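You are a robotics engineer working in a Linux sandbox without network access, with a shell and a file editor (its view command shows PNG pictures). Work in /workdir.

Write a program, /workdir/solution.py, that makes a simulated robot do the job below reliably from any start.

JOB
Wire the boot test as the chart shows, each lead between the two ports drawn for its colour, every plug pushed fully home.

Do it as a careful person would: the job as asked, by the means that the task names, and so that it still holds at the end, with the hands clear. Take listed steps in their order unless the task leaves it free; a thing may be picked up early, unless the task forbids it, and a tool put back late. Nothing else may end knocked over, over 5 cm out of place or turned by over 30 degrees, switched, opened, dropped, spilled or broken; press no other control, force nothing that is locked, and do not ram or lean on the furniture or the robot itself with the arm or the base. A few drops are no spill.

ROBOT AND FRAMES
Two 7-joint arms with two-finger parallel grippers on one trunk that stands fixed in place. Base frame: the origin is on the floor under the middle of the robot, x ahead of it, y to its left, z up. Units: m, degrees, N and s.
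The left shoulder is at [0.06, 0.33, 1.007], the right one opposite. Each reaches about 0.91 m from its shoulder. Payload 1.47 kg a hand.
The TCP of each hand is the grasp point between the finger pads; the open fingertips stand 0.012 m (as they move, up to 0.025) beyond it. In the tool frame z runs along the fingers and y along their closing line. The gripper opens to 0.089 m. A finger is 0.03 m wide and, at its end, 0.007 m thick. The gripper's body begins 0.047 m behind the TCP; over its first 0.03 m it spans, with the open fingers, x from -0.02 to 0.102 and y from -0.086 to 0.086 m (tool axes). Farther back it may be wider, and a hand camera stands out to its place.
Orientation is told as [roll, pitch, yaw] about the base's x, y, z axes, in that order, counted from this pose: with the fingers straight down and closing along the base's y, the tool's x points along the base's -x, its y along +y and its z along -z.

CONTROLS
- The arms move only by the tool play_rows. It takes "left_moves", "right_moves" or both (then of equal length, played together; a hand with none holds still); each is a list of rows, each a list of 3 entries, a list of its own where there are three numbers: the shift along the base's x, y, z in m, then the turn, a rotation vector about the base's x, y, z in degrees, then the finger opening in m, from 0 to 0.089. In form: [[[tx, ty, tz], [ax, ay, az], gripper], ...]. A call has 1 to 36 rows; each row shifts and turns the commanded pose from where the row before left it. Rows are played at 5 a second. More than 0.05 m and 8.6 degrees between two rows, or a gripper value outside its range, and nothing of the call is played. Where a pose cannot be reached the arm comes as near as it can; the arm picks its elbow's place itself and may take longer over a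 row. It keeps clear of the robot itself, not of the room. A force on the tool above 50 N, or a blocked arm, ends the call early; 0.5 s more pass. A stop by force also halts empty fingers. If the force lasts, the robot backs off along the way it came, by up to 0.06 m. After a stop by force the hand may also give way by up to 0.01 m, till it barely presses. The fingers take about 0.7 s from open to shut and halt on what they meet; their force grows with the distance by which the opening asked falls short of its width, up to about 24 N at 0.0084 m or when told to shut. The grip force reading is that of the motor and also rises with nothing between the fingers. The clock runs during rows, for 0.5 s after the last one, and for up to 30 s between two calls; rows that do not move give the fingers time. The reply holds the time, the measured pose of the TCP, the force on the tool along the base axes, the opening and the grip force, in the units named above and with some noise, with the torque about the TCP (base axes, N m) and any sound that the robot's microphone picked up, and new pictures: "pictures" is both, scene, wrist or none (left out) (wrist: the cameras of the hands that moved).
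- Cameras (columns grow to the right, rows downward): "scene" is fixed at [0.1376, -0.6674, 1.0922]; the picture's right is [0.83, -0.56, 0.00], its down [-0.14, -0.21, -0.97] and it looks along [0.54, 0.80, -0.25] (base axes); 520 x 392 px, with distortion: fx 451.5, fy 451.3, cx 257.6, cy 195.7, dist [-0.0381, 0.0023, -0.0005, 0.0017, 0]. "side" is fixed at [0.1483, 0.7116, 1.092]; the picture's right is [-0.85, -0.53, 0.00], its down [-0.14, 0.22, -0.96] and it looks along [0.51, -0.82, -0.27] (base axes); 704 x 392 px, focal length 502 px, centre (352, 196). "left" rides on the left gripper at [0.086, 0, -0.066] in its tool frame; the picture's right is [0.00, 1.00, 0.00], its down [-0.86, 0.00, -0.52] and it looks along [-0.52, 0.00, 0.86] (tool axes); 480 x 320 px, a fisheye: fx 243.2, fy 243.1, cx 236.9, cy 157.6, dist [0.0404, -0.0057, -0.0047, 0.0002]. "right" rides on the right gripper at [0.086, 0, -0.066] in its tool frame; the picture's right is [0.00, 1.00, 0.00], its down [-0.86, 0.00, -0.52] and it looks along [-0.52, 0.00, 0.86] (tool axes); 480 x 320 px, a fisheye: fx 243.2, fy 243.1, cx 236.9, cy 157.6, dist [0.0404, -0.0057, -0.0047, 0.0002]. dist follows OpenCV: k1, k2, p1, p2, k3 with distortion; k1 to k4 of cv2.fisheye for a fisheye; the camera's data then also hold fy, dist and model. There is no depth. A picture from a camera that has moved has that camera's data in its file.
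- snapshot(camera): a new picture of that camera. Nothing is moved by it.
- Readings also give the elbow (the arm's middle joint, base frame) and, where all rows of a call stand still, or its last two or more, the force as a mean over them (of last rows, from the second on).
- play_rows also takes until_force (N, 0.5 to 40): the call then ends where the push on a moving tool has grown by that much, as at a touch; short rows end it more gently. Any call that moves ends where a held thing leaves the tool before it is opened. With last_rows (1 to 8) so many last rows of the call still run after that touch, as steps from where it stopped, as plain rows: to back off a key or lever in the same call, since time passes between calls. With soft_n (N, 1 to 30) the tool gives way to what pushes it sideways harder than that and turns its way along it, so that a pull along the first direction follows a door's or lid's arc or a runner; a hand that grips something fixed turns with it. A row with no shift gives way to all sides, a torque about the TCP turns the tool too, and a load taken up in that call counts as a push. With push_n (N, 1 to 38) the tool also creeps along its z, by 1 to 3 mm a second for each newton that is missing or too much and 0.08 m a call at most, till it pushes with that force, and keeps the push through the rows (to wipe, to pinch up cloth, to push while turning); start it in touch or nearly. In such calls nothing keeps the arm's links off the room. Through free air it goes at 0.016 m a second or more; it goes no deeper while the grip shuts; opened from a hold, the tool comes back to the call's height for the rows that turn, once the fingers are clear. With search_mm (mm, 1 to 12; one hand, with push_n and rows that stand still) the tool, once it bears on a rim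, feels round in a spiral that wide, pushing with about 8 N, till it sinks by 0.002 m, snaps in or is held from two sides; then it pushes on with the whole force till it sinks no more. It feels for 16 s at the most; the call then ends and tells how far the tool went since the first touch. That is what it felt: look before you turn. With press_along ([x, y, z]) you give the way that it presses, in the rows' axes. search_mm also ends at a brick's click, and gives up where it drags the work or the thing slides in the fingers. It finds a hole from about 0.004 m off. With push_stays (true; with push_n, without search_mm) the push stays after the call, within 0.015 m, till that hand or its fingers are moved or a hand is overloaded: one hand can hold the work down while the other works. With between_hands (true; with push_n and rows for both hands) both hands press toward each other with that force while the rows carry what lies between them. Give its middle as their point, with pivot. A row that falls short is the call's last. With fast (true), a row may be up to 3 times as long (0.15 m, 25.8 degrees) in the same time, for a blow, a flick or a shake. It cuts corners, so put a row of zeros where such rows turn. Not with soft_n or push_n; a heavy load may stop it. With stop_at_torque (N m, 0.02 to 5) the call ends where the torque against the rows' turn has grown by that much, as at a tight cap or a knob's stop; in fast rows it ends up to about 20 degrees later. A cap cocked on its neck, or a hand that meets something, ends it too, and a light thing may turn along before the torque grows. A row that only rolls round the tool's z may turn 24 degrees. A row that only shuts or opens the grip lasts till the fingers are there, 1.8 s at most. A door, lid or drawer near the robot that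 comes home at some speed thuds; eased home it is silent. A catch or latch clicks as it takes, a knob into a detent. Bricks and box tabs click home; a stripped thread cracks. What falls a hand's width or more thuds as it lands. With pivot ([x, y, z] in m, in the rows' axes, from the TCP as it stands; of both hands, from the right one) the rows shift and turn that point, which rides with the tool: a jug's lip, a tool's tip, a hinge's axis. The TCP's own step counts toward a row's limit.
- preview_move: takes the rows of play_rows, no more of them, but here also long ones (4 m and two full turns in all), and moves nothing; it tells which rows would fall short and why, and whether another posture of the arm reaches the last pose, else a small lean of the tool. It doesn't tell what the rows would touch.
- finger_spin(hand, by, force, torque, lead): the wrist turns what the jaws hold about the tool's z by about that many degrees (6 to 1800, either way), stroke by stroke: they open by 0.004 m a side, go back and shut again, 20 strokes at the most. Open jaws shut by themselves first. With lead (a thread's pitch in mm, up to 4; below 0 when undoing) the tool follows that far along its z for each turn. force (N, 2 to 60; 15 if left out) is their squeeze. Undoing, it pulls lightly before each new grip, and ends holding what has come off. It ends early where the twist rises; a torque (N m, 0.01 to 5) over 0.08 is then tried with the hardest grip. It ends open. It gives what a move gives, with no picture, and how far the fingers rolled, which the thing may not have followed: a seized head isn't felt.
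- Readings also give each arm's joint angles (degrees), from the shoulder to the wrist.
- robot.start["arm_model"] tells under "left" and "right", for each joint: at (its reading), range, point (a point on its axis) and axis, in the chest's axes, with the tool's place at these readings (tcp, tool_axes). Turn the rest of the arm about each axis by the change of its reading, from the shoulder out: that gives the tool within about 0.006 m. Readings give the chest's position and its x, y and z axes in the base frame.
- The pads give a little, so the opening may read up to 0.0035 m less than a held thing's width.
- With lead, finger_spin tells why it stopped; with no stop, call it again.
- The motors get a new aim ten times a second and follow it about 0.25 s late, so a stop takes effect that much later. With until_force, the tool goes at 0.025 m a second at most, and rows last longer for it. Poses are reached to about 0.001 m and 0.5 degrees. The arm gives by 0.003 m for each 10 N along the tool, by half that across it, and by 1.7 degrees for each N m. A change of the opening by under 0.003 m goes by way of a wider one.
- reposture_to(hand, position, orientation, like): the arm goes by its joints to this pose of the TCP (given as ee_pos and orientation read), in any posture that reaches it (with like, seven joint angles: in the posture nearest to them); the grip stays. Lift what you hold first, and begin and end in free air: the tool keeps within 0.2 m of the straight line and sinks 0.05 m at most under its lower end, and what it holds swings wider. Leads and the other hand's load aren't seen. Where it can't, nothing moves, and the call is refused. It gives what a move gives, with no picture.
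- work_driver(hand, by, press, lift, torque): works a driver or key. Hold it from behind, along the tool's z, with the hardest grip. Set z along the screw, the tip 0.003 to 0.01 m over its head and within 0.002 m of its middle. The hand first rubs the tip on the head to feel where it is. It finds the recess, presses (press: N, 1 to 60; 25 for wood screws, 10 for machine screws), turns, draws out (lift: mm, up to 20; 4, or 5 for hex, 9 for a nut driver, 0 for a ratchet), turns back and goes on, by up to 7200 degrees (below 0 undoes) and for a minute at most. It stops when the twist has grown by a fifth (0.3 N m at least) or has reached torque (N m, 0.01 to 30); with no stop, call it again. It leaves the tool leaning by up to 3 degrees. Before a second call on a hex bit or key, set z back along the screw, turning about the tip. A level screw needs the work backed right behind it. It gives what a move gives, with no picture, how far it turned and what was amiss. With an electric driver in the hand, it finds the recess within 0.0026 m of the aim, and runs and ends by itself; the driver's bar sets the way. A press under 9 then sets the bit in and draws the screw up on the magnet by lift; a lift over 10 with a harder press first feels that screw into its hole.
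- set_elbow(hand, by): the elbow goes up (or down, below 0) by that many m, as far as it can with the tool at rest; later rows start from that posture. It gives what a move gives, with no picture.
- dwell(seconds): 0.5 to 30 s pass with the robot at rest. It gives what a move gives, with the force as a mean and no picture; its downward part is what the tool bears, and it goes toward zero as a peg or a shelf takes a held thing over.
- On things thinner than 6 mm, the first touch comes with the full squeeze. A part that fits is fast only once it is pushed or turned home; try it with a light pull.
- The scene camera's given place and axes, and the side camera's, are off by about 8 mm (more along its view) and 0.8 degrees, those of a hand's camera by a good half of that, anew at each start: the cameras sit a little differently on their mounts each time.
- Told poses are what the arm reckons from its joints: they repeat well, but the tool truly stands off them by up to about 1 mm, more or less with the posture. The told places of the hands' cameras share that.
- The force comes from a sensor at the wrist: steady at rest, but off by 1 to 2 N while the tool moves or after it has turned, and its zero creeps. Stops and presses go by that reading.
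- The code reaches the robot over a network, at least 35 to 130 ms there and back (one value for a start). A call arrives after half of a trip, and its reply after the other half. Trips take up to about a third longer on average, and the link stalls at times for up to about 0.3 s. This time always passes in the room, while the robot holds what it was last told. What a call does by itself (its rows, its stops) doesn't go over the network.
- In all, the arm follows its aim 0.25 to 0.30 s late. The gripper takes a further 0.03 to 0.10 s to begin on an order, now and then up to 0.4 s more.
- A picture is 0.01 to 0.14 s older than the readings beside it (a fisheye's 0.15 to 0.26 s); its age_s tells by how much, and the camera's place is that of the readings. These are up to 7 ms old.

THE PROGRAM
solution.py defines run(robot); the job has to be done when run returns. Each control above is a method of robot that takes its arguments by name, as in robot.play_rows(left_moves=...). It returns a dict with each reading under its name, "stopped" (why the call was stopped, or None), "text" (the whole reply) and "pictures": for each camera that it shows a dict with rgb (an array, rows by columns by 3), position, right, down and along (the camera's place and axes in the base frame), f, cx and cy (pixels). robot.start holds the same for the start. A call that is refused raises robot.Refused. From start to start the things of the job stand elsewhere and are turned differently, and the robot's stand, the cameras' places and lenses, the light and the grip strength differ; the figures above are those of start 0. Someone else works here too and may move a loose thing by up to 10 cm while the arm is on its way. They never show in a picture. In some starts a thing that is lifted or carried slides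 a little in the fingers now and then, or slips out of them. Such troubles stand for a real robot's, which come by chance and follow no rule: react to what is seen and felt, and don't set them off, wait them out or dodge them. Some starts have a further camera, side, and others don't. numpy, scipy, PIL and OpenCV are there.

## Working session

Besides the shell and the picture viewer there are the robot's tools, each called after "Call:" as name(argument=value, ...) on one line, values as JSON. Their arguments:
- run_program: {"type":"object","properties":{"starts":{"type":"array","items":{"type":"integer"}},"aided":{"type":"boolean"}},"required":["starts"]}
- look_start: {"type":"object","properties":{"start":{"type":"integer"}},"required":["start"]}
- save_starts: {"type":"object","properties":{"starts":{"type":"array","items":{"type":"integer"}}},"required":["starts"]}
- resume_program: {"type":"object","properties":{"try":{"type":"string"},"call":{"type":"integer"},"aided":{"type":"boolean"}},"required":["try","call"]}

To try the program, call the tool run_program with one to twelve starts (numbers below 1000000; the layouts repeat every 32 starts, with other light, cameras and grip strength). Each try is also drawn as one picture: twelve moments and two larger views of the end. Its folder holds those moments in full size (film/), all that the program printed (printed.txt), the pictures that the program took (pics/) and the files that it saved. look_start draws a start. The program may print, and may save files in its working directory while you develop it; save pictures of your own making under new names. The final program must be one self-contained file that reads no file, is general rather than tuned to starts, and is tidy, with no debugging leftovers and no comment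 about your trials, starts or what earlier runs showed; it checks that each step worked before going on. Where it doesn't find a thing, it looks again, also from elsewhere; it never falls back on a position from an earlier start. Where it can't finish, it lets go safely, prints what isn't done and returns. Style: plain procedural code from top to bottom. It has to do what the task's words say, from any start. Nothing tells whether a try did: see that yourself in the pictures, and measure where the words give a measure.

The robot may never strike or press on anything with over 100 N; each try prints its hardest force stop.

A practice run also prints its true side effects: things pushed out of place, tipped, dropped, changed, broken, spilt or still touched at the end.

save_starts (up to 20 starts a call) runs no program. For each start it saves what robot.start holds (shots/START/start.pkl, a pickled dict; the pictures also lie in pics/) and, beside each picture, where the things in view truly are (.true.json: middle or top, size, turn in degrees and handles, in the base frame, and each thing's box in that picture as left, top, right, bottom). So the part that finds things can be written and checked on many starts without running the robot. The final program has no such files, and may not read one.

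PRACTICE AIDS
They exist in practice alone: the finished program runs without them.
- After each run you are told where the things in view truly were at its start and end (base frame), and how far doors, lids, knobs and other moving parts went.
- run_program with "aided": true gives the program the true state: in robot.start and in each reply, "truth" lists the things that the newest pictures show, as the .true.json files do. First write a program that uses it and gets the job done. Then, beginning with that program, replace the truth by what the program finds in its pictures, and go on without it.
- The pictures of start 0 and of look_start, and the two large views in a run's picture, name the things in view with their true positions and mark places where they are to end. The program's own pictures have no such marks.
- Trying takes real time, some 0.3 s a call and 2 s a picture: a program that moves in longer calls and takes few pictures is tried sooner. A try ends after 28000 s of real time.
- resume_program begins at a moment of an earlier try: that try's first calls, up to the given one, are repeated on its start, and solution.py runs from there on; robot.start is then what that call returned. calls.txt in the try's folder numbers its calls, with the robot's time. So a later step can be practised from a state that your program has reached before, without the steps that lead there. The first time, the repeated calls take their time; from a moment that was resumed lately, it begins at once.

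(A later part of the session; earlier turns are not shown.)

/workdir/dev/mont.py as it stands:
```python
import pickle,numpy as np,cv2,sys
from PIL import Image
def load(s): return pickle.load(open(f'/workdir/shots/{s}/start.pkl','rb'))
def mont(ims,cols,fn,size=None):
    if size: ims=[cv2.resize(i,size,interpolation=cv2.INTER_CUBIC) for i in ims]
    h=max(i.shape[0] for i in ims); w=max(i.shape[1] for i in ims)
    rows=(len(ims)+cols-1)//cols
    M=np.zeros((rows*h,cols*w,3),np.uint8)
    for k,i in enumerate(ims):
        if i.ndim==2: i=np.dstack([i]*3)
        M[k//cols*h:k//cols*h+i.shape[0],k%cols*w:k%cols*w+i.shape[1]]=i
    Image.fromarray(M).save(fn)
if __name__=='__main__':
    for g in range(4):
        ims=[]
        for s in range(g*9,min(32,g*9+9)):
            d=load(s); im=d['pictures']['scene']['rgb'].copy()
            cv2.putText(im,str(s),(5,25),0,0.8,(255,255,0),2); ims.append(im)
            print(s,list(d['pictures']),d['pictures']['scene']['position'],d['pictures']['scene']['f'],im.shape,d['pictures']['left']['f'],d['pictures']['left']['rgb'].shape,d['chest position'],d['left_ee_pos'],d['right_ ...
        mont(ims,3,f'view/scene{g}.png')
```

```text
truly, at the end (base frame, m): red lead middle [0.565, 0.099, 0.742]; red plug middle [0.572, 0.265, 0.746], turned -2.0 degrees; red plug middle [0.559, -0.067, 0.746], turned 178.0 degrees; yellow lead middle [0.499, 0.062, 0.744]; yellow plug middle [0.479, 0.227, 0.746], turned 5.0 degrees; yellow plug middle [0.513, -0.103, 0.746], turned -178.0 degrees; white lead middle [0.45, -0.054, 0.744]; white plug middle [0.446, 0.108, 0.744], turned 2.0 degrees; white plug middle [0.467, -0.215, 0.745], turned -170.0 degrees; black lead middle [0.468, -0.067, 0.742]; black plug middle [0.524, 0.159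, 0.746], turned -4.0 degrees; black plug middle [0.43, -0.305, 0.746], turned 171.0 degrees; current meter middle [0.665, 0.112, 0.788], turned -90.0 degrees; board tester middle [0.665, -0.041, 0.782], turned -90.0 degrees; boot logger middle [0.665, -0.181, 0.788], turned -90.0 degrees; power supply middle [0.665, 0.245, 0.795], turned -90.0 degrees
56, 0.4, 0.26] g 0.0888 0.1 j7 -146.9 {'time': 3.5}
2 r [ 0.39  -0.148  0.99 ] [0.3899, -0.1479, 0.9901] [0.1, -10.0, 0.0] F [-0.18, 0.29, 0.15] g 0.0888 0.0 j7 -133.1 {'time': 3.5}
3 l [0.47  0.192 0.99 ] [0.4705, 0.192, 0.9898] [-0.2, 5.0, 0.0] F [0.15, 0.2, 0.22] g 0.0888 0.2 j7 -161.5 {'time': 5.1}
3 r [ 0.47  -0.148  0.99 ] [0.47, -0.1483, 0.9903] [-0.1, 4.7, 0.0] F [-0.1, -0.19, -0.07] g 0.0888 0.0 j7 -156.6 {'time': 5.1}
4 l [0.5   0.172 0.84 ] [0.5005, 0.1721, 0.8398] [0.2, -30.0, -0.3] F [-0.55, -0.15, 0.35] g 0.0888 0.0 j7 -100.3 {'time': 7.7}
4 r [ 0.5   -0.128  0.84 ] [0.4998, -0.1282, 0.8403] [0.1, -29.7, -0.2] F [0.85, 0.46, 0.46] g 0.0888 0.0 j7 -104.6 {'time': 7.7}
5 l [0.53  0.122 0.87 ] [0.5307, 0.1218, 0.8696] [-0.2, -20.1, 0.2] F [-0.21, 0.18, 0.11] g 0.0888 0.0 j7 -137.9 {'time': 9.4}
5 r [ 0.53  -0.078  0.87 ] [0.53, -0.0781, 0.8704] [0.0, -20.1, 0.1] F [0.39, 0.2, 0.21] g 0.0888 0.1 j7 -138.6 {'time': 9.4}
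6 l [0.53  0.242 0.84 ] [0.5302, 0.2424, 0.8394] [-0.2, -5.1, 0.1] F [-0.23, 0.29, 0.09] g 0.0888 0.1 j7 -169.4 {'time': 11.5}
6 r [ 0.53  -0.198  0.84 ] [0.5299, -0.1985, 0.8404] [-0.1, -5.2, 0.0] F [-0.04, -0.32, -0.12] g 0.0888 0.1 j7 -167.6 {'time': 11.5}
7 l [0.43  0.222 0.82 ] [0.4302, 0.2223, 0.82] [-0.2, 14.8, 0.2] F [-0.12, -0.03, -0.16] g 0.0888 0.1 j7 -169.3 {'time': 13.3}
7 r [ 0.43  -0.178  0.82 ] [0.4294, -0.1779, 0.82] [-0.1, 14.9, 0.0] F [-0.76, -0.09, -0.25] g 0.0888 0.2 j7 -167.4 {'time': 13.3}
8 l [0.49  0.172 0.86 ] [0.4907, 0.1718, 0.86] [-0.2, -10.0, 44.9] F [-0.37, 0.92, 0.26] g 0.0888 0.0 j7 -101.5 {'time': 15.9}
8 r [ 0.49  -0.128  0.86 ] [0.4904, -0.1283, 0.8602] [0.1, -9.9, -45.0] F [-0.67, -1.1, -0.5] g 0.0888 0.1 j7 -99.7 {'time': 15.9}
9 l [0.47  0.222 0.84 ] [0.4705, 0.2214, 0.8393] [24.9, -0.1, 89.7] F [-0.42, 1.72, 0.03] g 0.0888 0.1 j7 -82.4 {'time': 18.6}
9 r [ 0.47  -0.178  0.84 ] [0.4698, -0.1776, 0.8396] [-24.8, 0.3, -90.0] F [-2.44, -1.86, -0.53] g 0.0888 0.0 j7 -84.8 {'time': 18.6}
10 l [0.47  0.222 0.84 ] [0.4703, 0.2218, 0.8393] [0.2, -5.1, 89.8] F [0.29, 1.62, 0.51] g 0.0303 0.0 j7 -68.8 {'time': 20.6}
10 r [ 0.47  -0.178  0.84 ] [0.4698, -0.1779, 0.8395] [0.0, -4.7, -90.0] F [-1.77, -1.85, -1.12] g 0.0296 0.1 j7 -67.1 {'time': 20.6}
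11 l [0.55  0.142 0.81 ] [0.5507, 0.1418, 0.8091] [-0.2, -4.9, 0.3] F [-0.12, 0.15, 0.34] g 0.0303 0.1 j7 -154.4 {'time': 24.3}
11 r [ 0.55  -0.098  0.81 ] [0.5505, -0.0976, 0.8094] [-0.1, -4.8, 0.0] F [0.03, 0.18, -0.06] g 0.0296 0.1 j7 -156.4 {'time': 24.3}

start 30: the program ran to its end; ended at 25 s after 11 calls; force stops 0; side effects: none; picture: runs/005_start30/film.png
truly, at the start (base frame, m): red lead middle [0.603, -0.017, 0.742]; red plug middle [0.619, 0.148, 0.746], turned -6.0 degrees; red plug middle [0.586, -0.183, 0.746], turned 174.0 degrees; yellow lead middle [0.674, -0.025, 0.742]; yellow plug middle [0.676, 0.141, 0.746], turned -1.0 degrees; yellow plug middle [0.672, -0.191, 0.746], turned 179.0 degrees; white lead middle [0.552, -0.079, 0.742]; white plug middle [0.557, 0.084, 0.744], turned -2.0 degrees; white plug middle [0.546, -0.241, 0.744], turned 178.0 degrees; black lead middle [0.598, -0.051, 0.743]; black plug middle [0.539, 0.188, 0.746], turned 13.0 degrees; black plug middle [0.652, -0.291, 0.746], turned -167.0 degrees; power supply middle [0.765, 0.145, 0.795], turned -90.0 degrees; current meter middle [0.765, 0.012, 0.788], turned -90.0 degrees
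truly, at the end (base frame, m): red lead middle [0.603, -0.017, 0.742]; red plug middle [0.619, 0.148, 0.746], turned -6.0 degrees; red plug middle [0.586, -0.183, 0.746], turned 174.0 degrees; yellow lead middle [0.674, -0.025, 0.742]; yellow plug middle [0.676, 0.141, 0.746], turned -1.0 degrees; yellow plug middle [0.672, -0.191, 0.746], turned 179.0 degrees; white lead middle [0.552, -0.079, 0.742]; white plug middle [0.557, 0.084, 0.744], turned -2.0 degrees; white plug middle [0.546, -0.241, 0.744], turned 178.0 degrees; black lead middle [0.598, -0.051, 0.743]; black plug middle [0.539, 0.188, 0.746], turned 13.0 degrees; black plug middle [0.652, -0.291, 0.746], turned -167.0 degrees; current meter middle [0.765, 0.012, 0.788], turned -90.0 degrees; board tester middle [0.765, -0.141, 0.782], turned -90.0 degrees; boot logger middle [0.75, -0.289, 0.788], turned -90.0 degrees; power supply middle [0.765, 0.145, 0.795], turned -90.0 degrees
, -0.15, 0.22] g 0.0888 0.1 j7 -145.9 {'time': 3.9}
2 r [ 0.49  -0.248  0.99 ] [0.4897, -0.2482, 0.9905] [0.0, -9.7, 0.1] F [0.41, -0.2, 0.0] g 0.0888 0.0 j7 -143.6 {'time': 3.9}
3 l [0.57  0.092 0.99 ] [0.5704, 0.0924, 0.9899] [0.0, 5.1, 0.0] F [-0.01, -0.2, 0.18] g 0.0888 0.0 j7 -157.4 {'time': 5.6}
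3 r [ 0.57  -0.248  0.99 ] [0.5699, -0.2476, 0.9902] [0.2, 5.1, 0.0] F [0.29, -0.35, -0.07] g 0.0888 0.0 j7 -152.6 {'time': 5.6}
4 l [0.6   0.072 0.84 ] [0.6, 0.0719, 0.8397] [0.0, -30.1, 0.0] F [0.27, 0.04, 0.26] g 0.0888 0.1 j7 -122.0 {'time': 7.9}
4 r [ 0.6   -0.228  0.84 ] [0.6001, -0.2276, 0.8399] [-0.1, -29.8, 0.2] F [0.08, 0.03, -0.57] g 0.0888 0.1 j7 -110.1 {'time': 7.9}
5 l [0.63  0.022 0.87 ] [0.6299, 0.0223, 0.8698] [-0.1, -20.1, 0.1] F [0.14, -0.02, 0.37] g 0.0888 0.1 j7 -138.0 {'time': 9.6}
5 r [ 0.63  -0.178  0.87 ] [0.63, -0.1784, 0.8707] [-0.3, -20.1, 0.1] F [0.03, -0.25, -0.03] g 0.0888 0.1 j7 -127.7 {'time': 9.6}
6 l [0.63  0.142 0.84 ] [0.6294, 0.1422, 0.8395] [0.1, -5.0, -0.1] F [-0.06, 0.08, 0.05] g 0.0888 0.1 j7 -160.0 {'time': 11.6}
6 r [ 0.63  -0.298  0.84 ] [0.6294, -0.2975, 0.8407] [-0.1, -5.0, 0.1] F [-0.09, -0.33, -0.07] g 0.0888 0.2 j7 -149.9 {'time': 11.6}
7 l [0.53  0.122 0.82 ] [0.53, 0.1218, 0.8201] [0.0, 14.9, -0.1] F [-0.62, -0.22, -0.33] g 0.0888 0.0 j7 -160.4 {'time': 13.4}
7 r [ 0.53  -0.278  0.82 ] [0.5295, -0.2775, 0.8204] [-0.2, 15.0, -0.1] F [-0.13, 0.19, -0.17] g 0.0888 0.0 j7 -151.2 {'time': 13.4}
8 l [0.59  0.072 0.86 ] [0.5905, 0.0722, 0.8602] [0.1, -9.9, 44.9] F [0.05, -0.31, -0.17] g 0.0888 0.1 j7 -101.4 {'time': 16.1}
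8 r [ 0.59  -0.228  0.86 ] [0.5899, -0.2281, 0.8603] [0.1, -10.0, -44.9] F [0.18, -0.31, -0.14] g 0.0888 0.1 j7 -95.7 {'time': 16.1}
9 l [0.57  0.122 0.84 ] [0.57, 0.1222, 0.8391] [25.0, 0.1, 89.8] F [-0.11, -0.87, -0.69] g 0.0888 0.1 j7 -77.4 {'time': 18.8}
9 r [ 0.57  -0.278  0.84 ] [0.5695, -0.2778, 0.8397] [-24.7, 0.1, -90.1] F [0.12, -0.62, 0.1] g 0.0888 0.2 j7 -69.5 {'time': 18.8}
10 l [0.57  0.122 0.84 ] [0.5697, 0.1223, 0.8396] [0.1, -5.1, 90.2] F [0.3, -0.3, -0.33] g 0.0296 0.0 j7 -68.1 {'time': 20.8}
10 r [ 0.57  -0.278  0.84 ] [0.5693, -0.2778, 0.8398] [0.0, -4.8, -89.9] F [0.25, -0.51, -0.13] g 0.0296 0.1 j7 -62.5 {'time': 20.8}
11 l [0.65  0.042 0.81 ] [0.6507, 0.0416, 0.8095] [0.1, -5.0, 0.1] F [-0.05, -0.23, -0.06] g 0.0296 0.2 j7 -149.5 {'time': 24.5}
11 r [ 0.65  -0.198  0.81 ] [0.6499, -0.1972, 0.8094] [0.0, -4.8, -0.1] F [0.0, -0.11, -0.31] g 0.0296 0.1 j7 -138.0 {'time': 24.5}
```

```bash
cd /workdir
python3 - <<'E'
import sys; sys.path.insert(0,'dev')
from mont import *; from geo import *
for s in range(32):
    d=load(s)
    if s%8==0 or min(abs(d[h+'_joint angles'][6]+150) for h in ('left','right'))>40 or max(d['left_joint angles'][6],d['right_joint angles'][6])>-100 or min(d['left_joint angles'][0],d['right_joint angles'][0])<30: print(s,d['left_joint angles'],d['right_joint angles'])
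L=pickle.load(open('runs/005_start9/log.pkl','rb'))
print([ (k,v) for k,v in L[8].items() if k not in L[7]], L[8]['text'][:200])
L=pickle.load(open('runs/005_start19/log.pkl','rb'))
for i in (1,2,4,10,11): print(L[i]['left_joint angles'],L[i]['right_joint angles'])
ims=[]
for s in [1,3,4,7,9,12,13,18,19,23,28,30]:
    L=pickle.load(open(f'runs/005_start{s}/log.pkl','rb'))
    ims+=[L[2]['pictures']['left' if s%2 else 'right']['rgb'][::-1,::-1]]
mont(ims,3,'view/a.png')
E
```

```text
0 [70.3, -21.9, -46.7, 117.6, -16.1, 78.2, -150.8] [80.2, -31.6, -45.7, 117.6, -22.1, 85.8, -139.3]
4 [27.4, -5.5, 2.4, 111.5, 0.2, 73.9, -150.3] [58.6, -44.0, -38.2, 126.6, -25.4, 90.6, -151.3]
7 [24.5, 3.7, 11.4, 109.1, -0.8, 67.3, -143.8] [73.8, -41.4, -41.4, 123.7, -25.9, 90.0, -139.6]
8 [40.3, -12.2, -13.3, 114.4, -2.8, 77.5, -152.1] [76.5, -39.0, -45.5, 127.9, -27.0, 82.6, -138.1]
9 [32.8, -8.4, 7.7, 111.4, 1.2, 76.9, -139.9] [-55.1, -35.8, 39.4, 124.0, 21.8, 85.4, 156.7]
16 [52.2, -19.4, -14.5, 114.6, -4.8, 84.2, -141.0] [78.9, -33.5, -44.9, 119.1, -23.1, 86.4, -139.2]
24 [42.2, -13.6, -3.9, 111.0, -0.9, 82.5, -141.5] [74.7, -42.0, -39.2, 116.8, -25.3, 97.2, -139.9]
[('right hand out of reach, approached as far as the arm can', 'row 7 (row 7: joint 7 at its end (1 is at the shoulder); short by 0.012 m and 7.0 degrees)')] time: 16.0
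left_ee_pos: [0.5404, 0.0217, 0.86]
left_orientation: [-0.2, -9.9, 45.1]
left_wrist_force: [-0.3, -0.9, -0.1]
left_ft_torque: [0.12, -0.05, -0.01]
left_gripper_width: 0.0887
left_finger_for
[38.5, -22.7, -11.0, 137.5, -10.6, 56.5, -146.8] [78.3, -32.6, -44.5, 136.0, -31.7, 63.6, -130.0]
[39.6, -16.3, -10.3, 132.1, -9.3, 55.7, -145.7] [78.0, -33.3, -48.8, 134.6, -33.4, 63.7, -133.8]
[47.9, 13.8, -26.7, 134.4, -42.7, 7.9, -115.4] [151.4, -14.1, -137.3, 134.9, -72.7, 15.3, -101.2]
[38.5, 14.9, -18.5, 121.4, 0.3, 46.2, -69.9] [147.9, -16.9, -132.1, 124.4, -23.5, 48.0, -59.1]
[24.2, 30.8, 0.1, 103.3, -2.9, 41.2, -153.7] [152.7, -41.8, -126.2, 106.1, -46.2, 50.5, -131.6]
```

View /workdir/view/a.png

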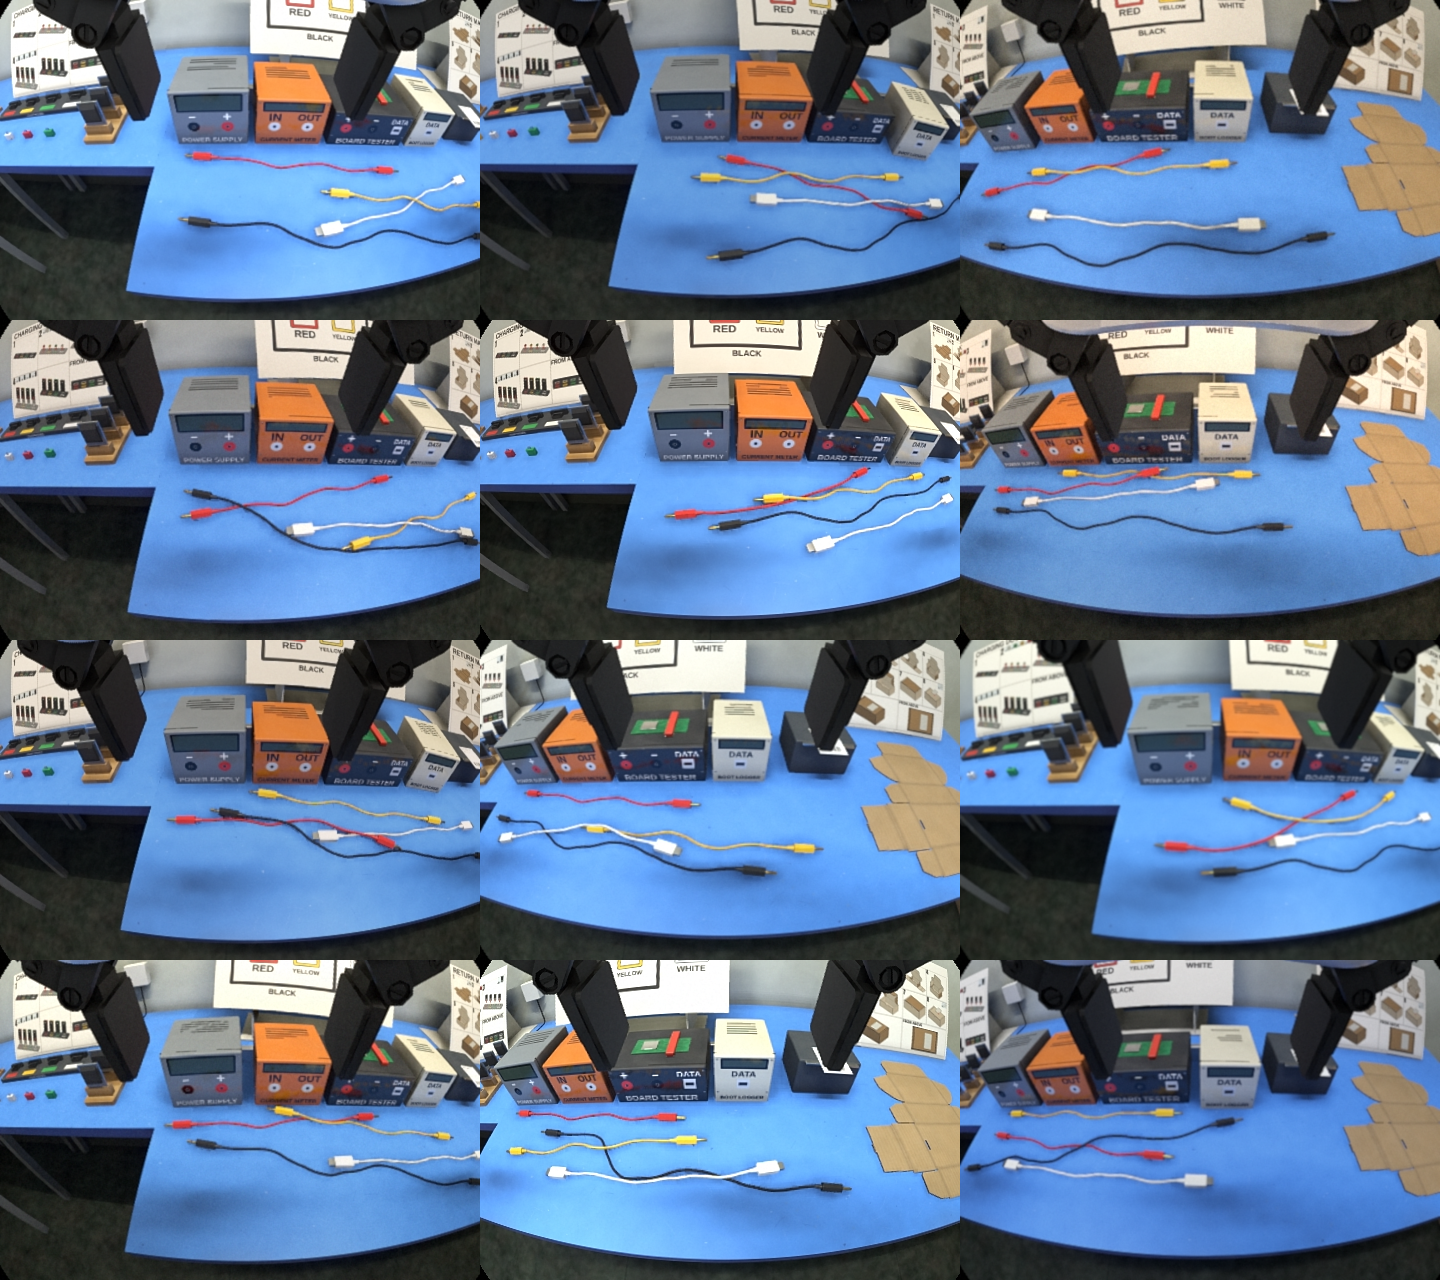

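```bash
cd /workdir; mkdir -p parts; cat > parts/a_head.py <<'E'
"""Wires the boot test: four leads between eight ports, as the chart draws them.

Only the hand cameras are used. They are first calibrated against the front
panels and the fingers. Then each lead is found, taken by its plugs and pushed
home, and a last look checks all eight ports.
"""
import itertools

import cv2
import numpy as np
from scipy import ndimage
from scipy.optimize import least_squares
from scipy.spatial.transform import Rotation

MM = 0.001
UP = np.array([0.0, 0.0, 1.0])
HANDS = ("left", "right")
SIDE = {"left": 1, "right": -1}

# The chart: for each colour its left and its right port.
WIRING = {
    "red": ("supply +", "meter IN"),
    "yellow": ("meter OUT", "tester +"),
    "white": ("tester DATA", "logger DATA"),
    "black": ("supply -", "tester -"),
}

# Each port: its instrument, and how far right of the panel's middle it is (mm).
PORTS = {
    "supply -": ("supply", -28), "supply +": ("supply", 28),
    "meter IN": ("meter", -28), "meter OUT": ("meter", 28),
    "tester +": ("tester", -54), "tester -": ("tester", 0),
    "tester DATA": ("tester", 54), "logger DATA": ("logger", 0),
}
PORT_HEIGHT = 42
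CASE_DEPTH = 130

# The front panels, in mm to the right of the middle and above the bench.
# size: half width and height. boxes, marks: middle and half sizes. discs: port rings.
DARK, PALE, RED = (20, 28, 35), (185, 190, 210), (200, 40, 60)
PANELS = {
    "supply": dict(
        size=(61, 110), colour=(95, 105, 125), discs=[(-28, DARK), (28, RED)], slots=[],
        boxes=[(0, 89, 52, 16.3, DARK), (-28, 61.7, 5.3, 1.5, PALE), (28, 62.7, 6.3, 1.5, PALE),
               (28, 62.7, 1.5, 6.3, PALE), (0, 12, 52, 4.5, (130, 138, 158))],
        marks=[(-28, 42, 13, 13), (28, 42, 13, 13), (-28, 61.7, 9, 6), (28, 62.7, 9, 8),
               (-52, 89, 5, 18.5), (52, 89, 5, 18.5)]),
    "meter": dict(
        size=(58, 96), colour=(180, 92, 45), discs=[(-28, PALE), (28, PALE)], slots=[],
        boxes=[(0, 82, 49, 9.3, DARK), (-28, 62, 9.5, 7, (100, 60, 50)),
               (28, 62, 19, 6.5, (115, 68, 50)), (0, 12, 49, 4, (125, 72, 50))],
        marks=[(-28, 42, 13, 12), (28, 42, 13, 12), (-49, 82, 5, 11.5), (49, 82, 5, 11.5)]),
    "tester": dict(
        size=(81, 75), colour=(35, 45, 65), discs=[(-54, RED), (0, DARK)], slots=[54],
        boxes=[(0, 61.7, 5.3, 1.5, PALE), (-54, 62.7, 6.3, 1.5, PALE), (-54, 62.7, 1.5, 6.3, PALE),
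               (54, 61.5, 19, 5, (100, 108, 128)), (0, 12, 64, 6, (100, 108, 128))],
        marks=[(-54, 42, 13, 12), (0, 42, 6, 6), (54, 42, 13, 12), (-54, 62.7, 9, 8), (0, 61.7, 9, 6)]),
    "logger": dict(
        size=(45, 96), colour=(175, 175, 175), discs=[], slots=[0],
        boxes=[(0, 82, 36, 9.3, DARK), (0, 61.5, 19, 5, (105, 108, 112)), (0, 12, 36, 3.5, (115, 118, 128))],
        marks=[(0, 42, 13, 9), (-36, 82, 5, 11.5), (36, 82, 5, 11.5)]),
}

WIDE_OPEN = 0.089
FINGER_HALF_WIDTH = 0.015
FINGER_THICKNESS = 0.007


E
cat > parts/b_geometry.py <<'E'
# ---------------------------------------------------------------- geometry

def turn(roll=0.0, pitch=0.0, yaw=0.0):
    return Rotation.from_euler("xyz", [roll, pitch, yaw], degrees=True).as_matrix()


def tool_axes(roll=0.0, pitch=0.0, yaw=0.0):
    return turn(roll, pitch, yaw) @ np.diag([-1.0, 1.0, -1.0])


def heading(yaw):
    return np.array([np.cos(np.radians(yaw)), np.sin(np.radians(yaw)), 0.0])


def wrap(angle):
    return (angle + 180.0) % 360.0 - 180.0


def fingertip_reach(opening):
    """How far the fingertips stand beyond the TCP; they swing on links 55 mm long."""
    return np.sqrt(0.055 ** 2 - (opening / 2 - 0.009) ** 2) - 0.030


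def make_view(reply, hand, mount):
    """A hand camera's picture. mount is the camera's shift and turn off its told place."""
    view = dict(reply["pictures"][hand])
    view.update(hand=hand, mount=mount, rgb=np.asarray(view["rgb"], np.float32),
                tcp=np.array(reply[hand + "_ee_pos"]), tool=tool_axes(*reply[hand + "_orientation"]),
                opening=reply[hand + "_gripper_width"])
    return view


def camera_pose(view):
    axes = np.array([view["right"], view["down"], view["along"]]).T
    mount = view["mount"]
    return view["position"] + axes @ mount[:3], axes @ Rotation.from_rotvec(mount[3:]).as_matrix()


def fisheye_stretch(view, angle):
    return 1 + sum(k * angle ** (2 * i + 2) for i, k in enumerate(view["dist"]))


def project(view, points):
    place, axes = camera_pose(view)
    local = (np.asarray(points) - place) @ axes
    radius = np.hypot(local[..., 0], local[..., 1]) + 1e-12
    angle = np.minimum(np.arctan2(radius, local[..., 2]), 1.5)
    scale = angle * fisheye_stretch(view, angle) / radius
    return np.stack([view["cx"] + view["f"] * scale * local[..., 0],
                     view["cy"] + view["fy"] * scale * local[..., 1]], -1)


def grid(origin, down, right, shape):
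    rows, columns = np.indices(shape)
    return origin + rows[..., None] * np.asarray(down) + columns[..., None] * np.asarray(right)


def sample(image, pixels, how=cv2.INTER_CUBIC):
    pixels = pixels.astype(np.float32)
    return cv2.remap(image, pixels[..., 0], pixels[..., 1], how)


def box_corners(xs, ys, zs):
    return np.array(list(itertools.product(xs, ys, zs)), float)


def from_tool(view, points):
    return view["tcp"] + np.asarray(points) @ view["tool"].T


def paint_hull(mask, pixels, value):
    cv2.fillConvexPoly(mask, cv2.convexHull(np.round(pixels * 16).astype(np.int32)), value, shift=4)


def clear_sight(view):
    """1 where the picture shows the room, 0 on the camera's own gripper and the lens's rim."""
    rows, columns = np.indices(view["rgb"].shape[:2])
    mask = (np.hypot(columns - view["cx"], rows - view["cy"]) < 1.06 * view["f"]).astype(np.uint8)
    half, tip = view["opening"] / 2, fingertip_reach(view["opening"])
    parts = [box_corners((0.0, 0.022), (y, y + 0.018), (-0.06, -0.047)) for y in (0.0, 0.018, 0.036)]
    parts += [box_corners((-0.016, 0.016), (half, half + 0.007), (tip - 0.04, tip)),
              box_corners((-0.010, 0.010), (half, half + 0.014), (tip - 0.04, tip - 0.011)),
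              box_corners((-0.015, 0.015), (half + 0.003, half + 0.019), (tip - 0.075, tip - 0.037)),
              box_corners((-0.008, 0.008), (half + 0.015, half + 0.05), (tip - 0.075, tip - 0.05))]
    for part, side in itertools.product(parts, (1, -1)):
        paint_hull(mask, project(view, from_tool(view, part * [1, side, 1])), 0)
    return cv2.erode(mask, np.ones((5, 5), np.uint8), borderValue=0).astype(np.float32)


def peak(scores):
    """The highest score and its (row, column), to a fraction of a cell."""
    cell = np.array(np.unravel_index(np.argmax(scores), scores.shape))
    best, place = scores[tuple(cell)], cell.astype(float)
    for axis, step in enumerate(np.eye(scores.ndim, dtype=int)):
        if 0 < cell[axis] < scores.shape[axis] - 1:
            before, after = scores[tuple(cell - step)], scores[tuple(cell + step)]
            place[axis] += 0.5 * (after - before) / max(2 * best - before - after, 1e-9)
    return best, place


E
cat > parts/c_panels.py <<'E'
# ---------------------------------------------------------------- instruments
# An instrument's place is [x, y, z, yaw]: the middle of its panel's foot, and the way into its ports.

def panel_point(place, right, height, depth=0.0):
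    return place[:3] + MM * (right * heading(place[3] - 90) + height * UP + depth * heading(place[3]))


def draw_panel(name, area, step):
    """A drawing of a part (middle and half sizes) of a panel, at step mm a pixel."""
    panel = PANELS[name]
    right, height = np.meshgrid(area[0] + step * np.arange(-int(area[2] / step), int(area[2] / step) + 1),
                                area[1] - step * np.arange(-int(area[3] / step), int(area[3] / step) + 1))
    boxes = list(panel["boxes"])
    for at in panel["slots"]:
        boxes += [(at, PORT_HEIGHT, 10, 9.7, PALE), (at, PORT_HEIGHT, 6.8, 2.9, DARK)]
    shapes = [(np.maximum(abs(right - u) - a, abs(height - v) - b), colour) for u, v, a, b, colour in boxes]
    for at, colour in panel["discs"]:
        radius = np.hypot(right - at, height - PORT_HEIGHT)
        shapes += [(radius - 10, colour), (radius - 3.3, (115, 122, 135)), (radius - 2.4, DARK)]
    image = np.zeros(right.shape + (3,)) + panel["colour"]
    for distance, colour in shapes:
        image += np.clip(0.5 - distance / max(step, 1.0), 0, 1)[..., None] * (colour - image)
    return image.astype(np.float32)


def match_panel(view, name, place, area, step, reach):
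    """Scores for a part of a panel shifted by up to reach (down, right; mm) from where it is expected."""
    drawing = draw_panel(name, area, step)
    shape = np.array(drawing.shape[:2]) + 2 * (np.array(reach) / step).astype(int)
    corner = panel_point(place, area[0] - step * (shape[1] // 2), area[1] + step * (shape[0] // 2))
    points = grid(corner, -step * MM * UP, step * MM * heading(place[3] - 90), shape)
    return cv2.matchTemplate(sample(view["rgb"], project(view, points)), drawing, cv2.TM_CCOEFF_NORMED)


def search_panel(views, name, guess, depths, yaws, reach):
    """The best score and place of a whole panel near a guess, as all the views agree on it."""
    half, height = PANELS[name]["size"]
    area, step = (0, height / 2, half - 2, height / 2 - 3), 2.0
    found = []
    for depth, yaw in itertools.product(depths, yaws):
        place = np.append(panel_point(guess, 0, 0, depth), guess[3] + yaw)
        scores = np.mean([match_panel(view, name, place, area, step, reach) for view in views], 0)
        score, cell = peak(scores)
        down, right = step * (cell - np.array(scores.shape) // 2)
        found.append((score, np.append(panel_point(place, right, -down), place[3])))
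    return max(found, key=lambda item: item[0])


def sight_marks(view, places, reach):
    """The panels' marks that a view shows well: (instrument, mark, pixel)."""
    clear, camera = clear_sight(view), camera_pose(view)[0]
    sightings, step = [], 0.4
    for name, place in places.items():
        for mark in PANELS[name]["marks"]:
            outline = [[panel_point(place, mark[0] + a * mark[2], mark[1] + b * mark[3])
                        for a in (-1, 0, 1)] for b in (-1, 0, 1)]
            line = outline[1][1] - camera
            if (line @ heading(place[3]) < 0.45 * np.linalg.norm(line)
                    or sample(clear, project(view, outline), cv2.INTER_NEAREST).min() < 1):
                continue
            scores = match_panel(view, name, place, mark, step, (reach, reach))
            score, cell = peak(scores)
            down, right = step * (cell - np.array(scores.shape) // 2)
            if score > 0.7 and max(abs(down), abs(right)) < reach - 2 * step:
                sightings.append((name, mark, project(view, panel_point(place, mark[0] + right, mark[1] - down))))
    return sightings


def mark_errors(view, sightings, places):
    points = [panel_point(places[name], *mark[:2]) for name, mark, _ in sightings]
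    pixels = [pixel for _, _, pixel in sightings]
    return (project(view, np.reshape(points, (-1, 3))) - np.reshape(pixels, (-1, 2))).ravel()


E
cat > dev/lib.py <<'E'
import glob,sys,pickle,time
sys.path.insert(0,'/workdir/dev')
from mont import mont
exec(''.join(open(f).read() for f in sorted(glob.glob('/workdir/parts/*.py'))))
np.set_printoptions(precision=4,suppress=True,linewidth=170)
S5=[1,3,4,7,9,12,13,18,19,23,28,30]
def log(run): return pickle.load(open(glob.glob(f'/workdir/runs/{run}')[0]+'/log.pkl','rb'))
NAMES={'power supply':'supply','current meter':'meter','board tester':'tester','boot logger':'logger'}
def true_places(L):
    P={}
    for r in L:
        for t in r.get('truth',[]):
            if t['name'] in NAMES and NAMES[t['name']] not in P:
                yaw=t['yaw']+90; c=np.array(t['centre'])-0.065*heading(yaw)
                P[NAMES[t['name']]]=np.array([c[0],c[1],.74,yaw])
    return P
def u8(a): return np.clip(a,0,255).astype(np.uint8)
E
cat > dev/e2.py <<'E'
from lib import *
out={}; resid={}
for s in S5:
    L=log(f'005_start{s}'); T=true_places(L); P={k:v.copy() for k,v in T.items()}
    M={h:np.zeros(6) for h in HANDS}
    V=[make_view(r,h,M[h]) for r in L[1:8 if s==9 else 12] for h in HANDS]
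    t=time.time()
    sc,pl=search_panel(V[:2],'meter',np.array([.65,0,.74,0]),range(-200,201,10),[0],(100,500))
    print(s,'coarse',round(sc,2),(pl-T['meter'])*1000,round(time.time()-t,1))
    for reach in (14,4):
        S=[sight_marks(v,P,reach) for v in V]
        def res(x):
            M['left'][:]=x[:6];M['right'][:]=x[6:12]
            for i,n in enumerate(PANELS): P[n][:]=[x[13+3*i],x[14+3*i],x[12],x[15+3*i]*1000]
            return np.concatenate([mark_errors(v,q,P) for v,q in zip(V,S)])
        x=np.r_[M['left'],M['right'],.74,np.ravel([[P[n][0],P[n][1],P[n][3]/1000] for n in PANELS])]
        r=least_squares(res,x,x_scale=1e-3,loss='soft_l1',f_scale=.3); res(r.x)
    print('  n',[len(q) for q in S],'med',np.median(abs(r.fun)).round(3),M['left']*1000,M['right']*1000)
    print('  ',np.round([(P[n]-T[n])*[1000,1000,1000,1] for n in PANELS],1).tolist())
    for v,q in zip(V,S):
        for n,m,px in q:
            p0=project(v,panel_point(P[n],*m[:2])); J=np.array([project(v,panel_point(P[n],m[0]+1,m[1]))-p0,project(v,panel_point(P[n],m[0],m[1]+1))-p0]).T
            if np.linalg.det(J)**2>.5: resid.setdefault((n,m),[]).append(np.linalg.solve(J,px-p0))
    out[s]=(M,P)
for k,v in sorted(resid.items()): print(k,len(v),np.median(v,0).round(2),np.std(v,0).round(2))
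pickle.dump(out,open('dev/cal5.pkl','wb'))
L=log('005_start1')
mont([L[7]['pictures'][h]['rgb'][::-1,::-1][20:140,a:a+110] for h in HANDS for a in (80,305)],4,'view/a.png',(440,480))
E
python3 dev/e2.py
```

```text
1 coarse 0.74 [-0.     -3.0515 -1.5222  0.    ] 2.4
  n [16, 15, 15, 15, 10, 10, 10, 8, 12, 10, 10, 7, 0, 0, 8, 6, 0, 0, 4, 2, 6, 4] med 0.135 [ 3.2812  2.8504  0.6823 -2.5096 -6.4431  2.6382] [-1.1097 -0.2389 -1.5522 -0.0508  9.9332  1.3274]
   [[0.0, 0.3, 0.3, 0.1], [0.1, 0.4, 0.3, 0.1], [0.4, 0.4, 0.3, 0.1], [0.3, 0.3, 0.3, 0.2]]
3 coarse 0.81 [ 0.     -4.3434 -0.55    0.    ] 1.9
  n [12, 14, 15, 15, 12, 10, 9, 9, 13, 9, 10, 5, 0, 0, 8, 6, 0, 1, 4, 3, 7, 5] med 0.166 [ 0.1586 -0.035  -2.976   0.4407  6.9104  0.1776] [ 1.7623  1.3416 -4.1516  0.7935  0.7255 -0.0411]
   [[1.0, -0.4, 0.2, 0.2], [0.8, -0.4, 0.2, 0.0], [0.8, -0.2, 0.2, -0.1], [-0.1, 0.5, 0.2, -0.0]]
4 coarse 0.57 [ 0.     -1.6579 -2.5544  0.    ] 1.8
  n [14, 13, 15, 15, 11, 10, 9, 8, 12, 9, 9, 6, 0, 0, 8, 5, 0, 0, 4, 2, 8, 4] med 0.162 [ 2.459   1.4359 -4.2366 -8.4683  8.104  -0.9028] [ 1.8389  0.659  -2.3497  1.0033 -5.6228 -4.6656]
   [[-0.6, -1.1, -0.1, 0.3], [-0.7, -0.5, -0.1, -0.2], [-0.7, -0.3, -0.1, -0.1], [-1.4, -0.1, -0.1, -0.3]]
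7 coarse 0.54 [ 0.     -2.4309 -3.5027  0.    ] 1.6
  n [14, 11, 16, 15, 10, 10, 10, 8, 12, 10, 9, 6, 0, 0, 7, 5, 0, 0, 4, 2, 6, 4] med 0.158 [ 6.2474  0.5081  3.253  -6.0066 -6.5917  7.0813] [ 2.5964  1.6091  0.7474 -1.8366 -1.0709  3.7644]
   [[-0.3, -0.0, -0.5, 0.0], [-0.7, -0.1, -0.5, -0.0], [-0.8, -0.0, -0.5, -0.1], [-1.4, 0.1, -0.5, 0.3]]
9 coarse 0.6 [ 0.      1.4949 -3.8282  0.    ] 1.5
  n [13, 10, 14, 15, 10, 8, 9, 9, 15, 11, 5, 5, 0, 0] med 0.123 [43.6498 -1.2874  1.1562 -1.6308  6.1765  1.3541] [39.8256  5.4104  7.0331 -0.774   9.7842  4.671 ]
   [[-0.6, 44.0, 0.7, 0.2], [-0.2, 43.9, 0.7, 0.2], [0.3, 43.9, 0.7, 0.1], [0.2, 44.3, 0.7, 0.0]]
12 coarse 0.52 [10.     -7.1443 -6.7564  0.    ] 1.5
  n [13, 14, 16, 15, 10, 10, 10, 9, 12, 10, 9, 6, 0, 0, 8, 6, 0, 1, 4, 4, 7, 5] med 0.144 [ 2.0503 -0.5311  1.43   -0.2419  4.1729  1.6732] [ 2.1825  1.4151 -7.0879 -0.9183 12.0904  0.7949]
   [[-0.3, -0.3, -0.7, 0.1], [-0.3, -0.1, -0.7, 0.1], [-0.1, 0.0, -0.7, -0.0], [-0.5, -0.1, -0.7, 0.2]]
13 coarse 0.68 [ 10.       4.759  -11.5832   0.    ] 1.5
  n [17, 17, 14, 16, 14, 10, 9, 9, 13, 10, 10, 6, 0, 0, 8, 6, 0, 1, 4, 2, 5, 5] med 0.143 [-4.3264  3.0161  3.1433 -0.5732 -3.7261 -4.4993] [ 2.0321 -3.4802 -1.915  -1.0818 -2.0204  9.254 ]
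   [[-0.4, -1.0, -0.7, 0.0], [-0.7, -0.9, -0.7, -0.0], [-0.5, -0.8, -0.7, -0.0], [-1.0, 0.1, -0.7, -0.2]]
18 coarse 0.51 [0.     4.0206 3.6836 0.    ] 1.5
  n [13, 10, 14, 16, 10, 10, 9, 8, 12, 10, 10, 6, 0, 0, 8, 4, 0, 0, 4, 2, 6, 4] med 0.147 [-2.0537  3.7771 -1.0534 -3.2201  0.3571  7.2639] [-0.6913 -1.5011  0.3369  1.8313 -9.2327 -3.5637]
   [[0.0, 0.5, -0.2, 0.0], [0.2, 0.1, -0.2, -0.0], [0.2, 0.3, -0.2, 0.0], [-0.1, 0.5, -0.2, 0.2]]
19 coarse 0.71 [-10.     -11.8445   9.5774   0.    ] 1.4
  n [14, 15, 16, 15, 10, 9, 10, 8, 12, 10, 6, 7, 0, 0, 7, 5, 0, 0, 4, 2, 7, 4] med 0.141 [11.4447 -0.9264 11.4071 -4.549   7.079   6.6548] [ 2.5534 -1.0888 -1.7719  1.1102 -2.9622 -0.9553]
   [[0.2, 0.7, -0.5, -0.3], [0.1, 0.2, -0.5, 0.1], [0.4, 0.3, -0.5, 0.0], [0.2, 0.2, -0.5, 0.4]]
23 coarse 0.79 [ 10.      -0.2568 -13.5271   0.    ] 1.4
  n [13, 15, 14, 16, 12, 11, 10, 9, 12, 9, 9, 6, 0, 0, 8, 6, 0, 1, 4, 4, 7, 6] med 0.128 [-3.6443  1.9062  2.1269 -8.9969  6.3211  3.7361] [ 2.3919 -2.6265 -7.7056 -7.8406  6.2112  3.2101]
   [[-0.3, -0.0, -0.7, -0.4], [-0.1, -0.8, -0.7, 0.2], [0.2, -0.8, -0.7, 0.0], [0.0, -0.9, -0.7, 0.3]]
28 coarse 0.57 [-10.      -1.8858   4.7903   0.    ] 1.4
  n [16, 15, 15, 14, 10, 10, 10, 9, 12, 11, 9, 7, 0, 0, 7, 4, 0, 0, 4, 2, 5, 5] med 0.102 [  2.9722   3.0405   5.9279  -0.4683  -2.148  -11.134 ] [-1.273  -0.6139  8.38    0.2998  1.6074 -4.7625]
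   [[-0.5, 0.7, -0.6, 0.1], [-0.2, 0.8, -0.6, 0.2], [0.1, 0.8, -0.6, 0.2], [0.1, 0.9, -0.6, 0.2]]
30 coarse 0.46 [ 10.     135.013    2.7945   0.    ] 1.4
  n [13, 11, 15, 15, 10, 10, 9, 8, 11, 9, 10, 7, 0, 0, 8, 6, 0, 1, 4, 3, 8, 5] med 0.198 [ 2.2773  2.06   -6.507  -5.4527  1.4579  2.8441] [ 1.8168  3.0174 -3.8631  0.1463 -0.331   3.5745]
   [[0.4, 0.6, 0.4, 0.1], [0.1, 0.7, 0.4, -0.1], [0.4, 1.1, 0.4, 0.1], [0.3, 1.1, 0.4, 0.6]]
('logger', (-36, 82, 5, 11.5)) 31 [ 0.03 -0.17] [0.2 0.2]
('logger', (0, 42, 13, 9)) 65 [0.04 0.13] [0.34 0.33]
('logger', (36, 82, 5, 11.5)) 41 [-0.18 -0.26] [0.37 0.28]
('meter', (-49, 82, 5, 11.5)) 24 [ 0.04 -0.4 ] [0.14 0.2 ]
('meter', (-28, 42, 13, 12)) 35 [-0.04  0.19] [0.13 0.19]
('meter', (28, 42, 13, 12)) 32 [-0.06  0.13] [0.24 0.27]
('meter', (49, 82, 5, 11.5)) 45 [-0.08 -0.36] [0.31 0.21]
('supply', (-52, 89, 5, 18.5)) 22 [-0.3  -0.14] [0.2  0.33]
('supply', (-28, 42, 13, 13)) 36 [-0.1   0.21] [0.34 0.2 ]
('supply', (-28, 61.7, 9, 6)) 44 [-0.    0.08] [0.31 0.19]
('supply', (28, 42, 13, 13)) 62 [-0.04  0.1 ] [0.19 0.2 ]
('supply', (28, 62.7, 9, 8)) 51 [-0.13  0.14] [0.17 0.21]
('supply', (52, 89, 5, 18.5)) 34 [ 0.21 -0.33] [0.14 0.31]
('tester', (-54, 42, 13, 12)) 69 [-0.02  0.12] [0.29 0.24]
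('tester', (-54, 62.7, 9, 8)) 43 [-0.14  0.07] [0.27 0.14]
('tester', (0, 42, 6, 6)) 27 [ 0.01 -0.08] [0.27 0.28]
('tester', (0, 61.7, 9, 6)) 45 [ 0.04 -0.1 ] [0.36 0.26]
('tester', (54, 42, 13, 12)) 36 [0.05 0.1 ] [0.2  0.24]
```

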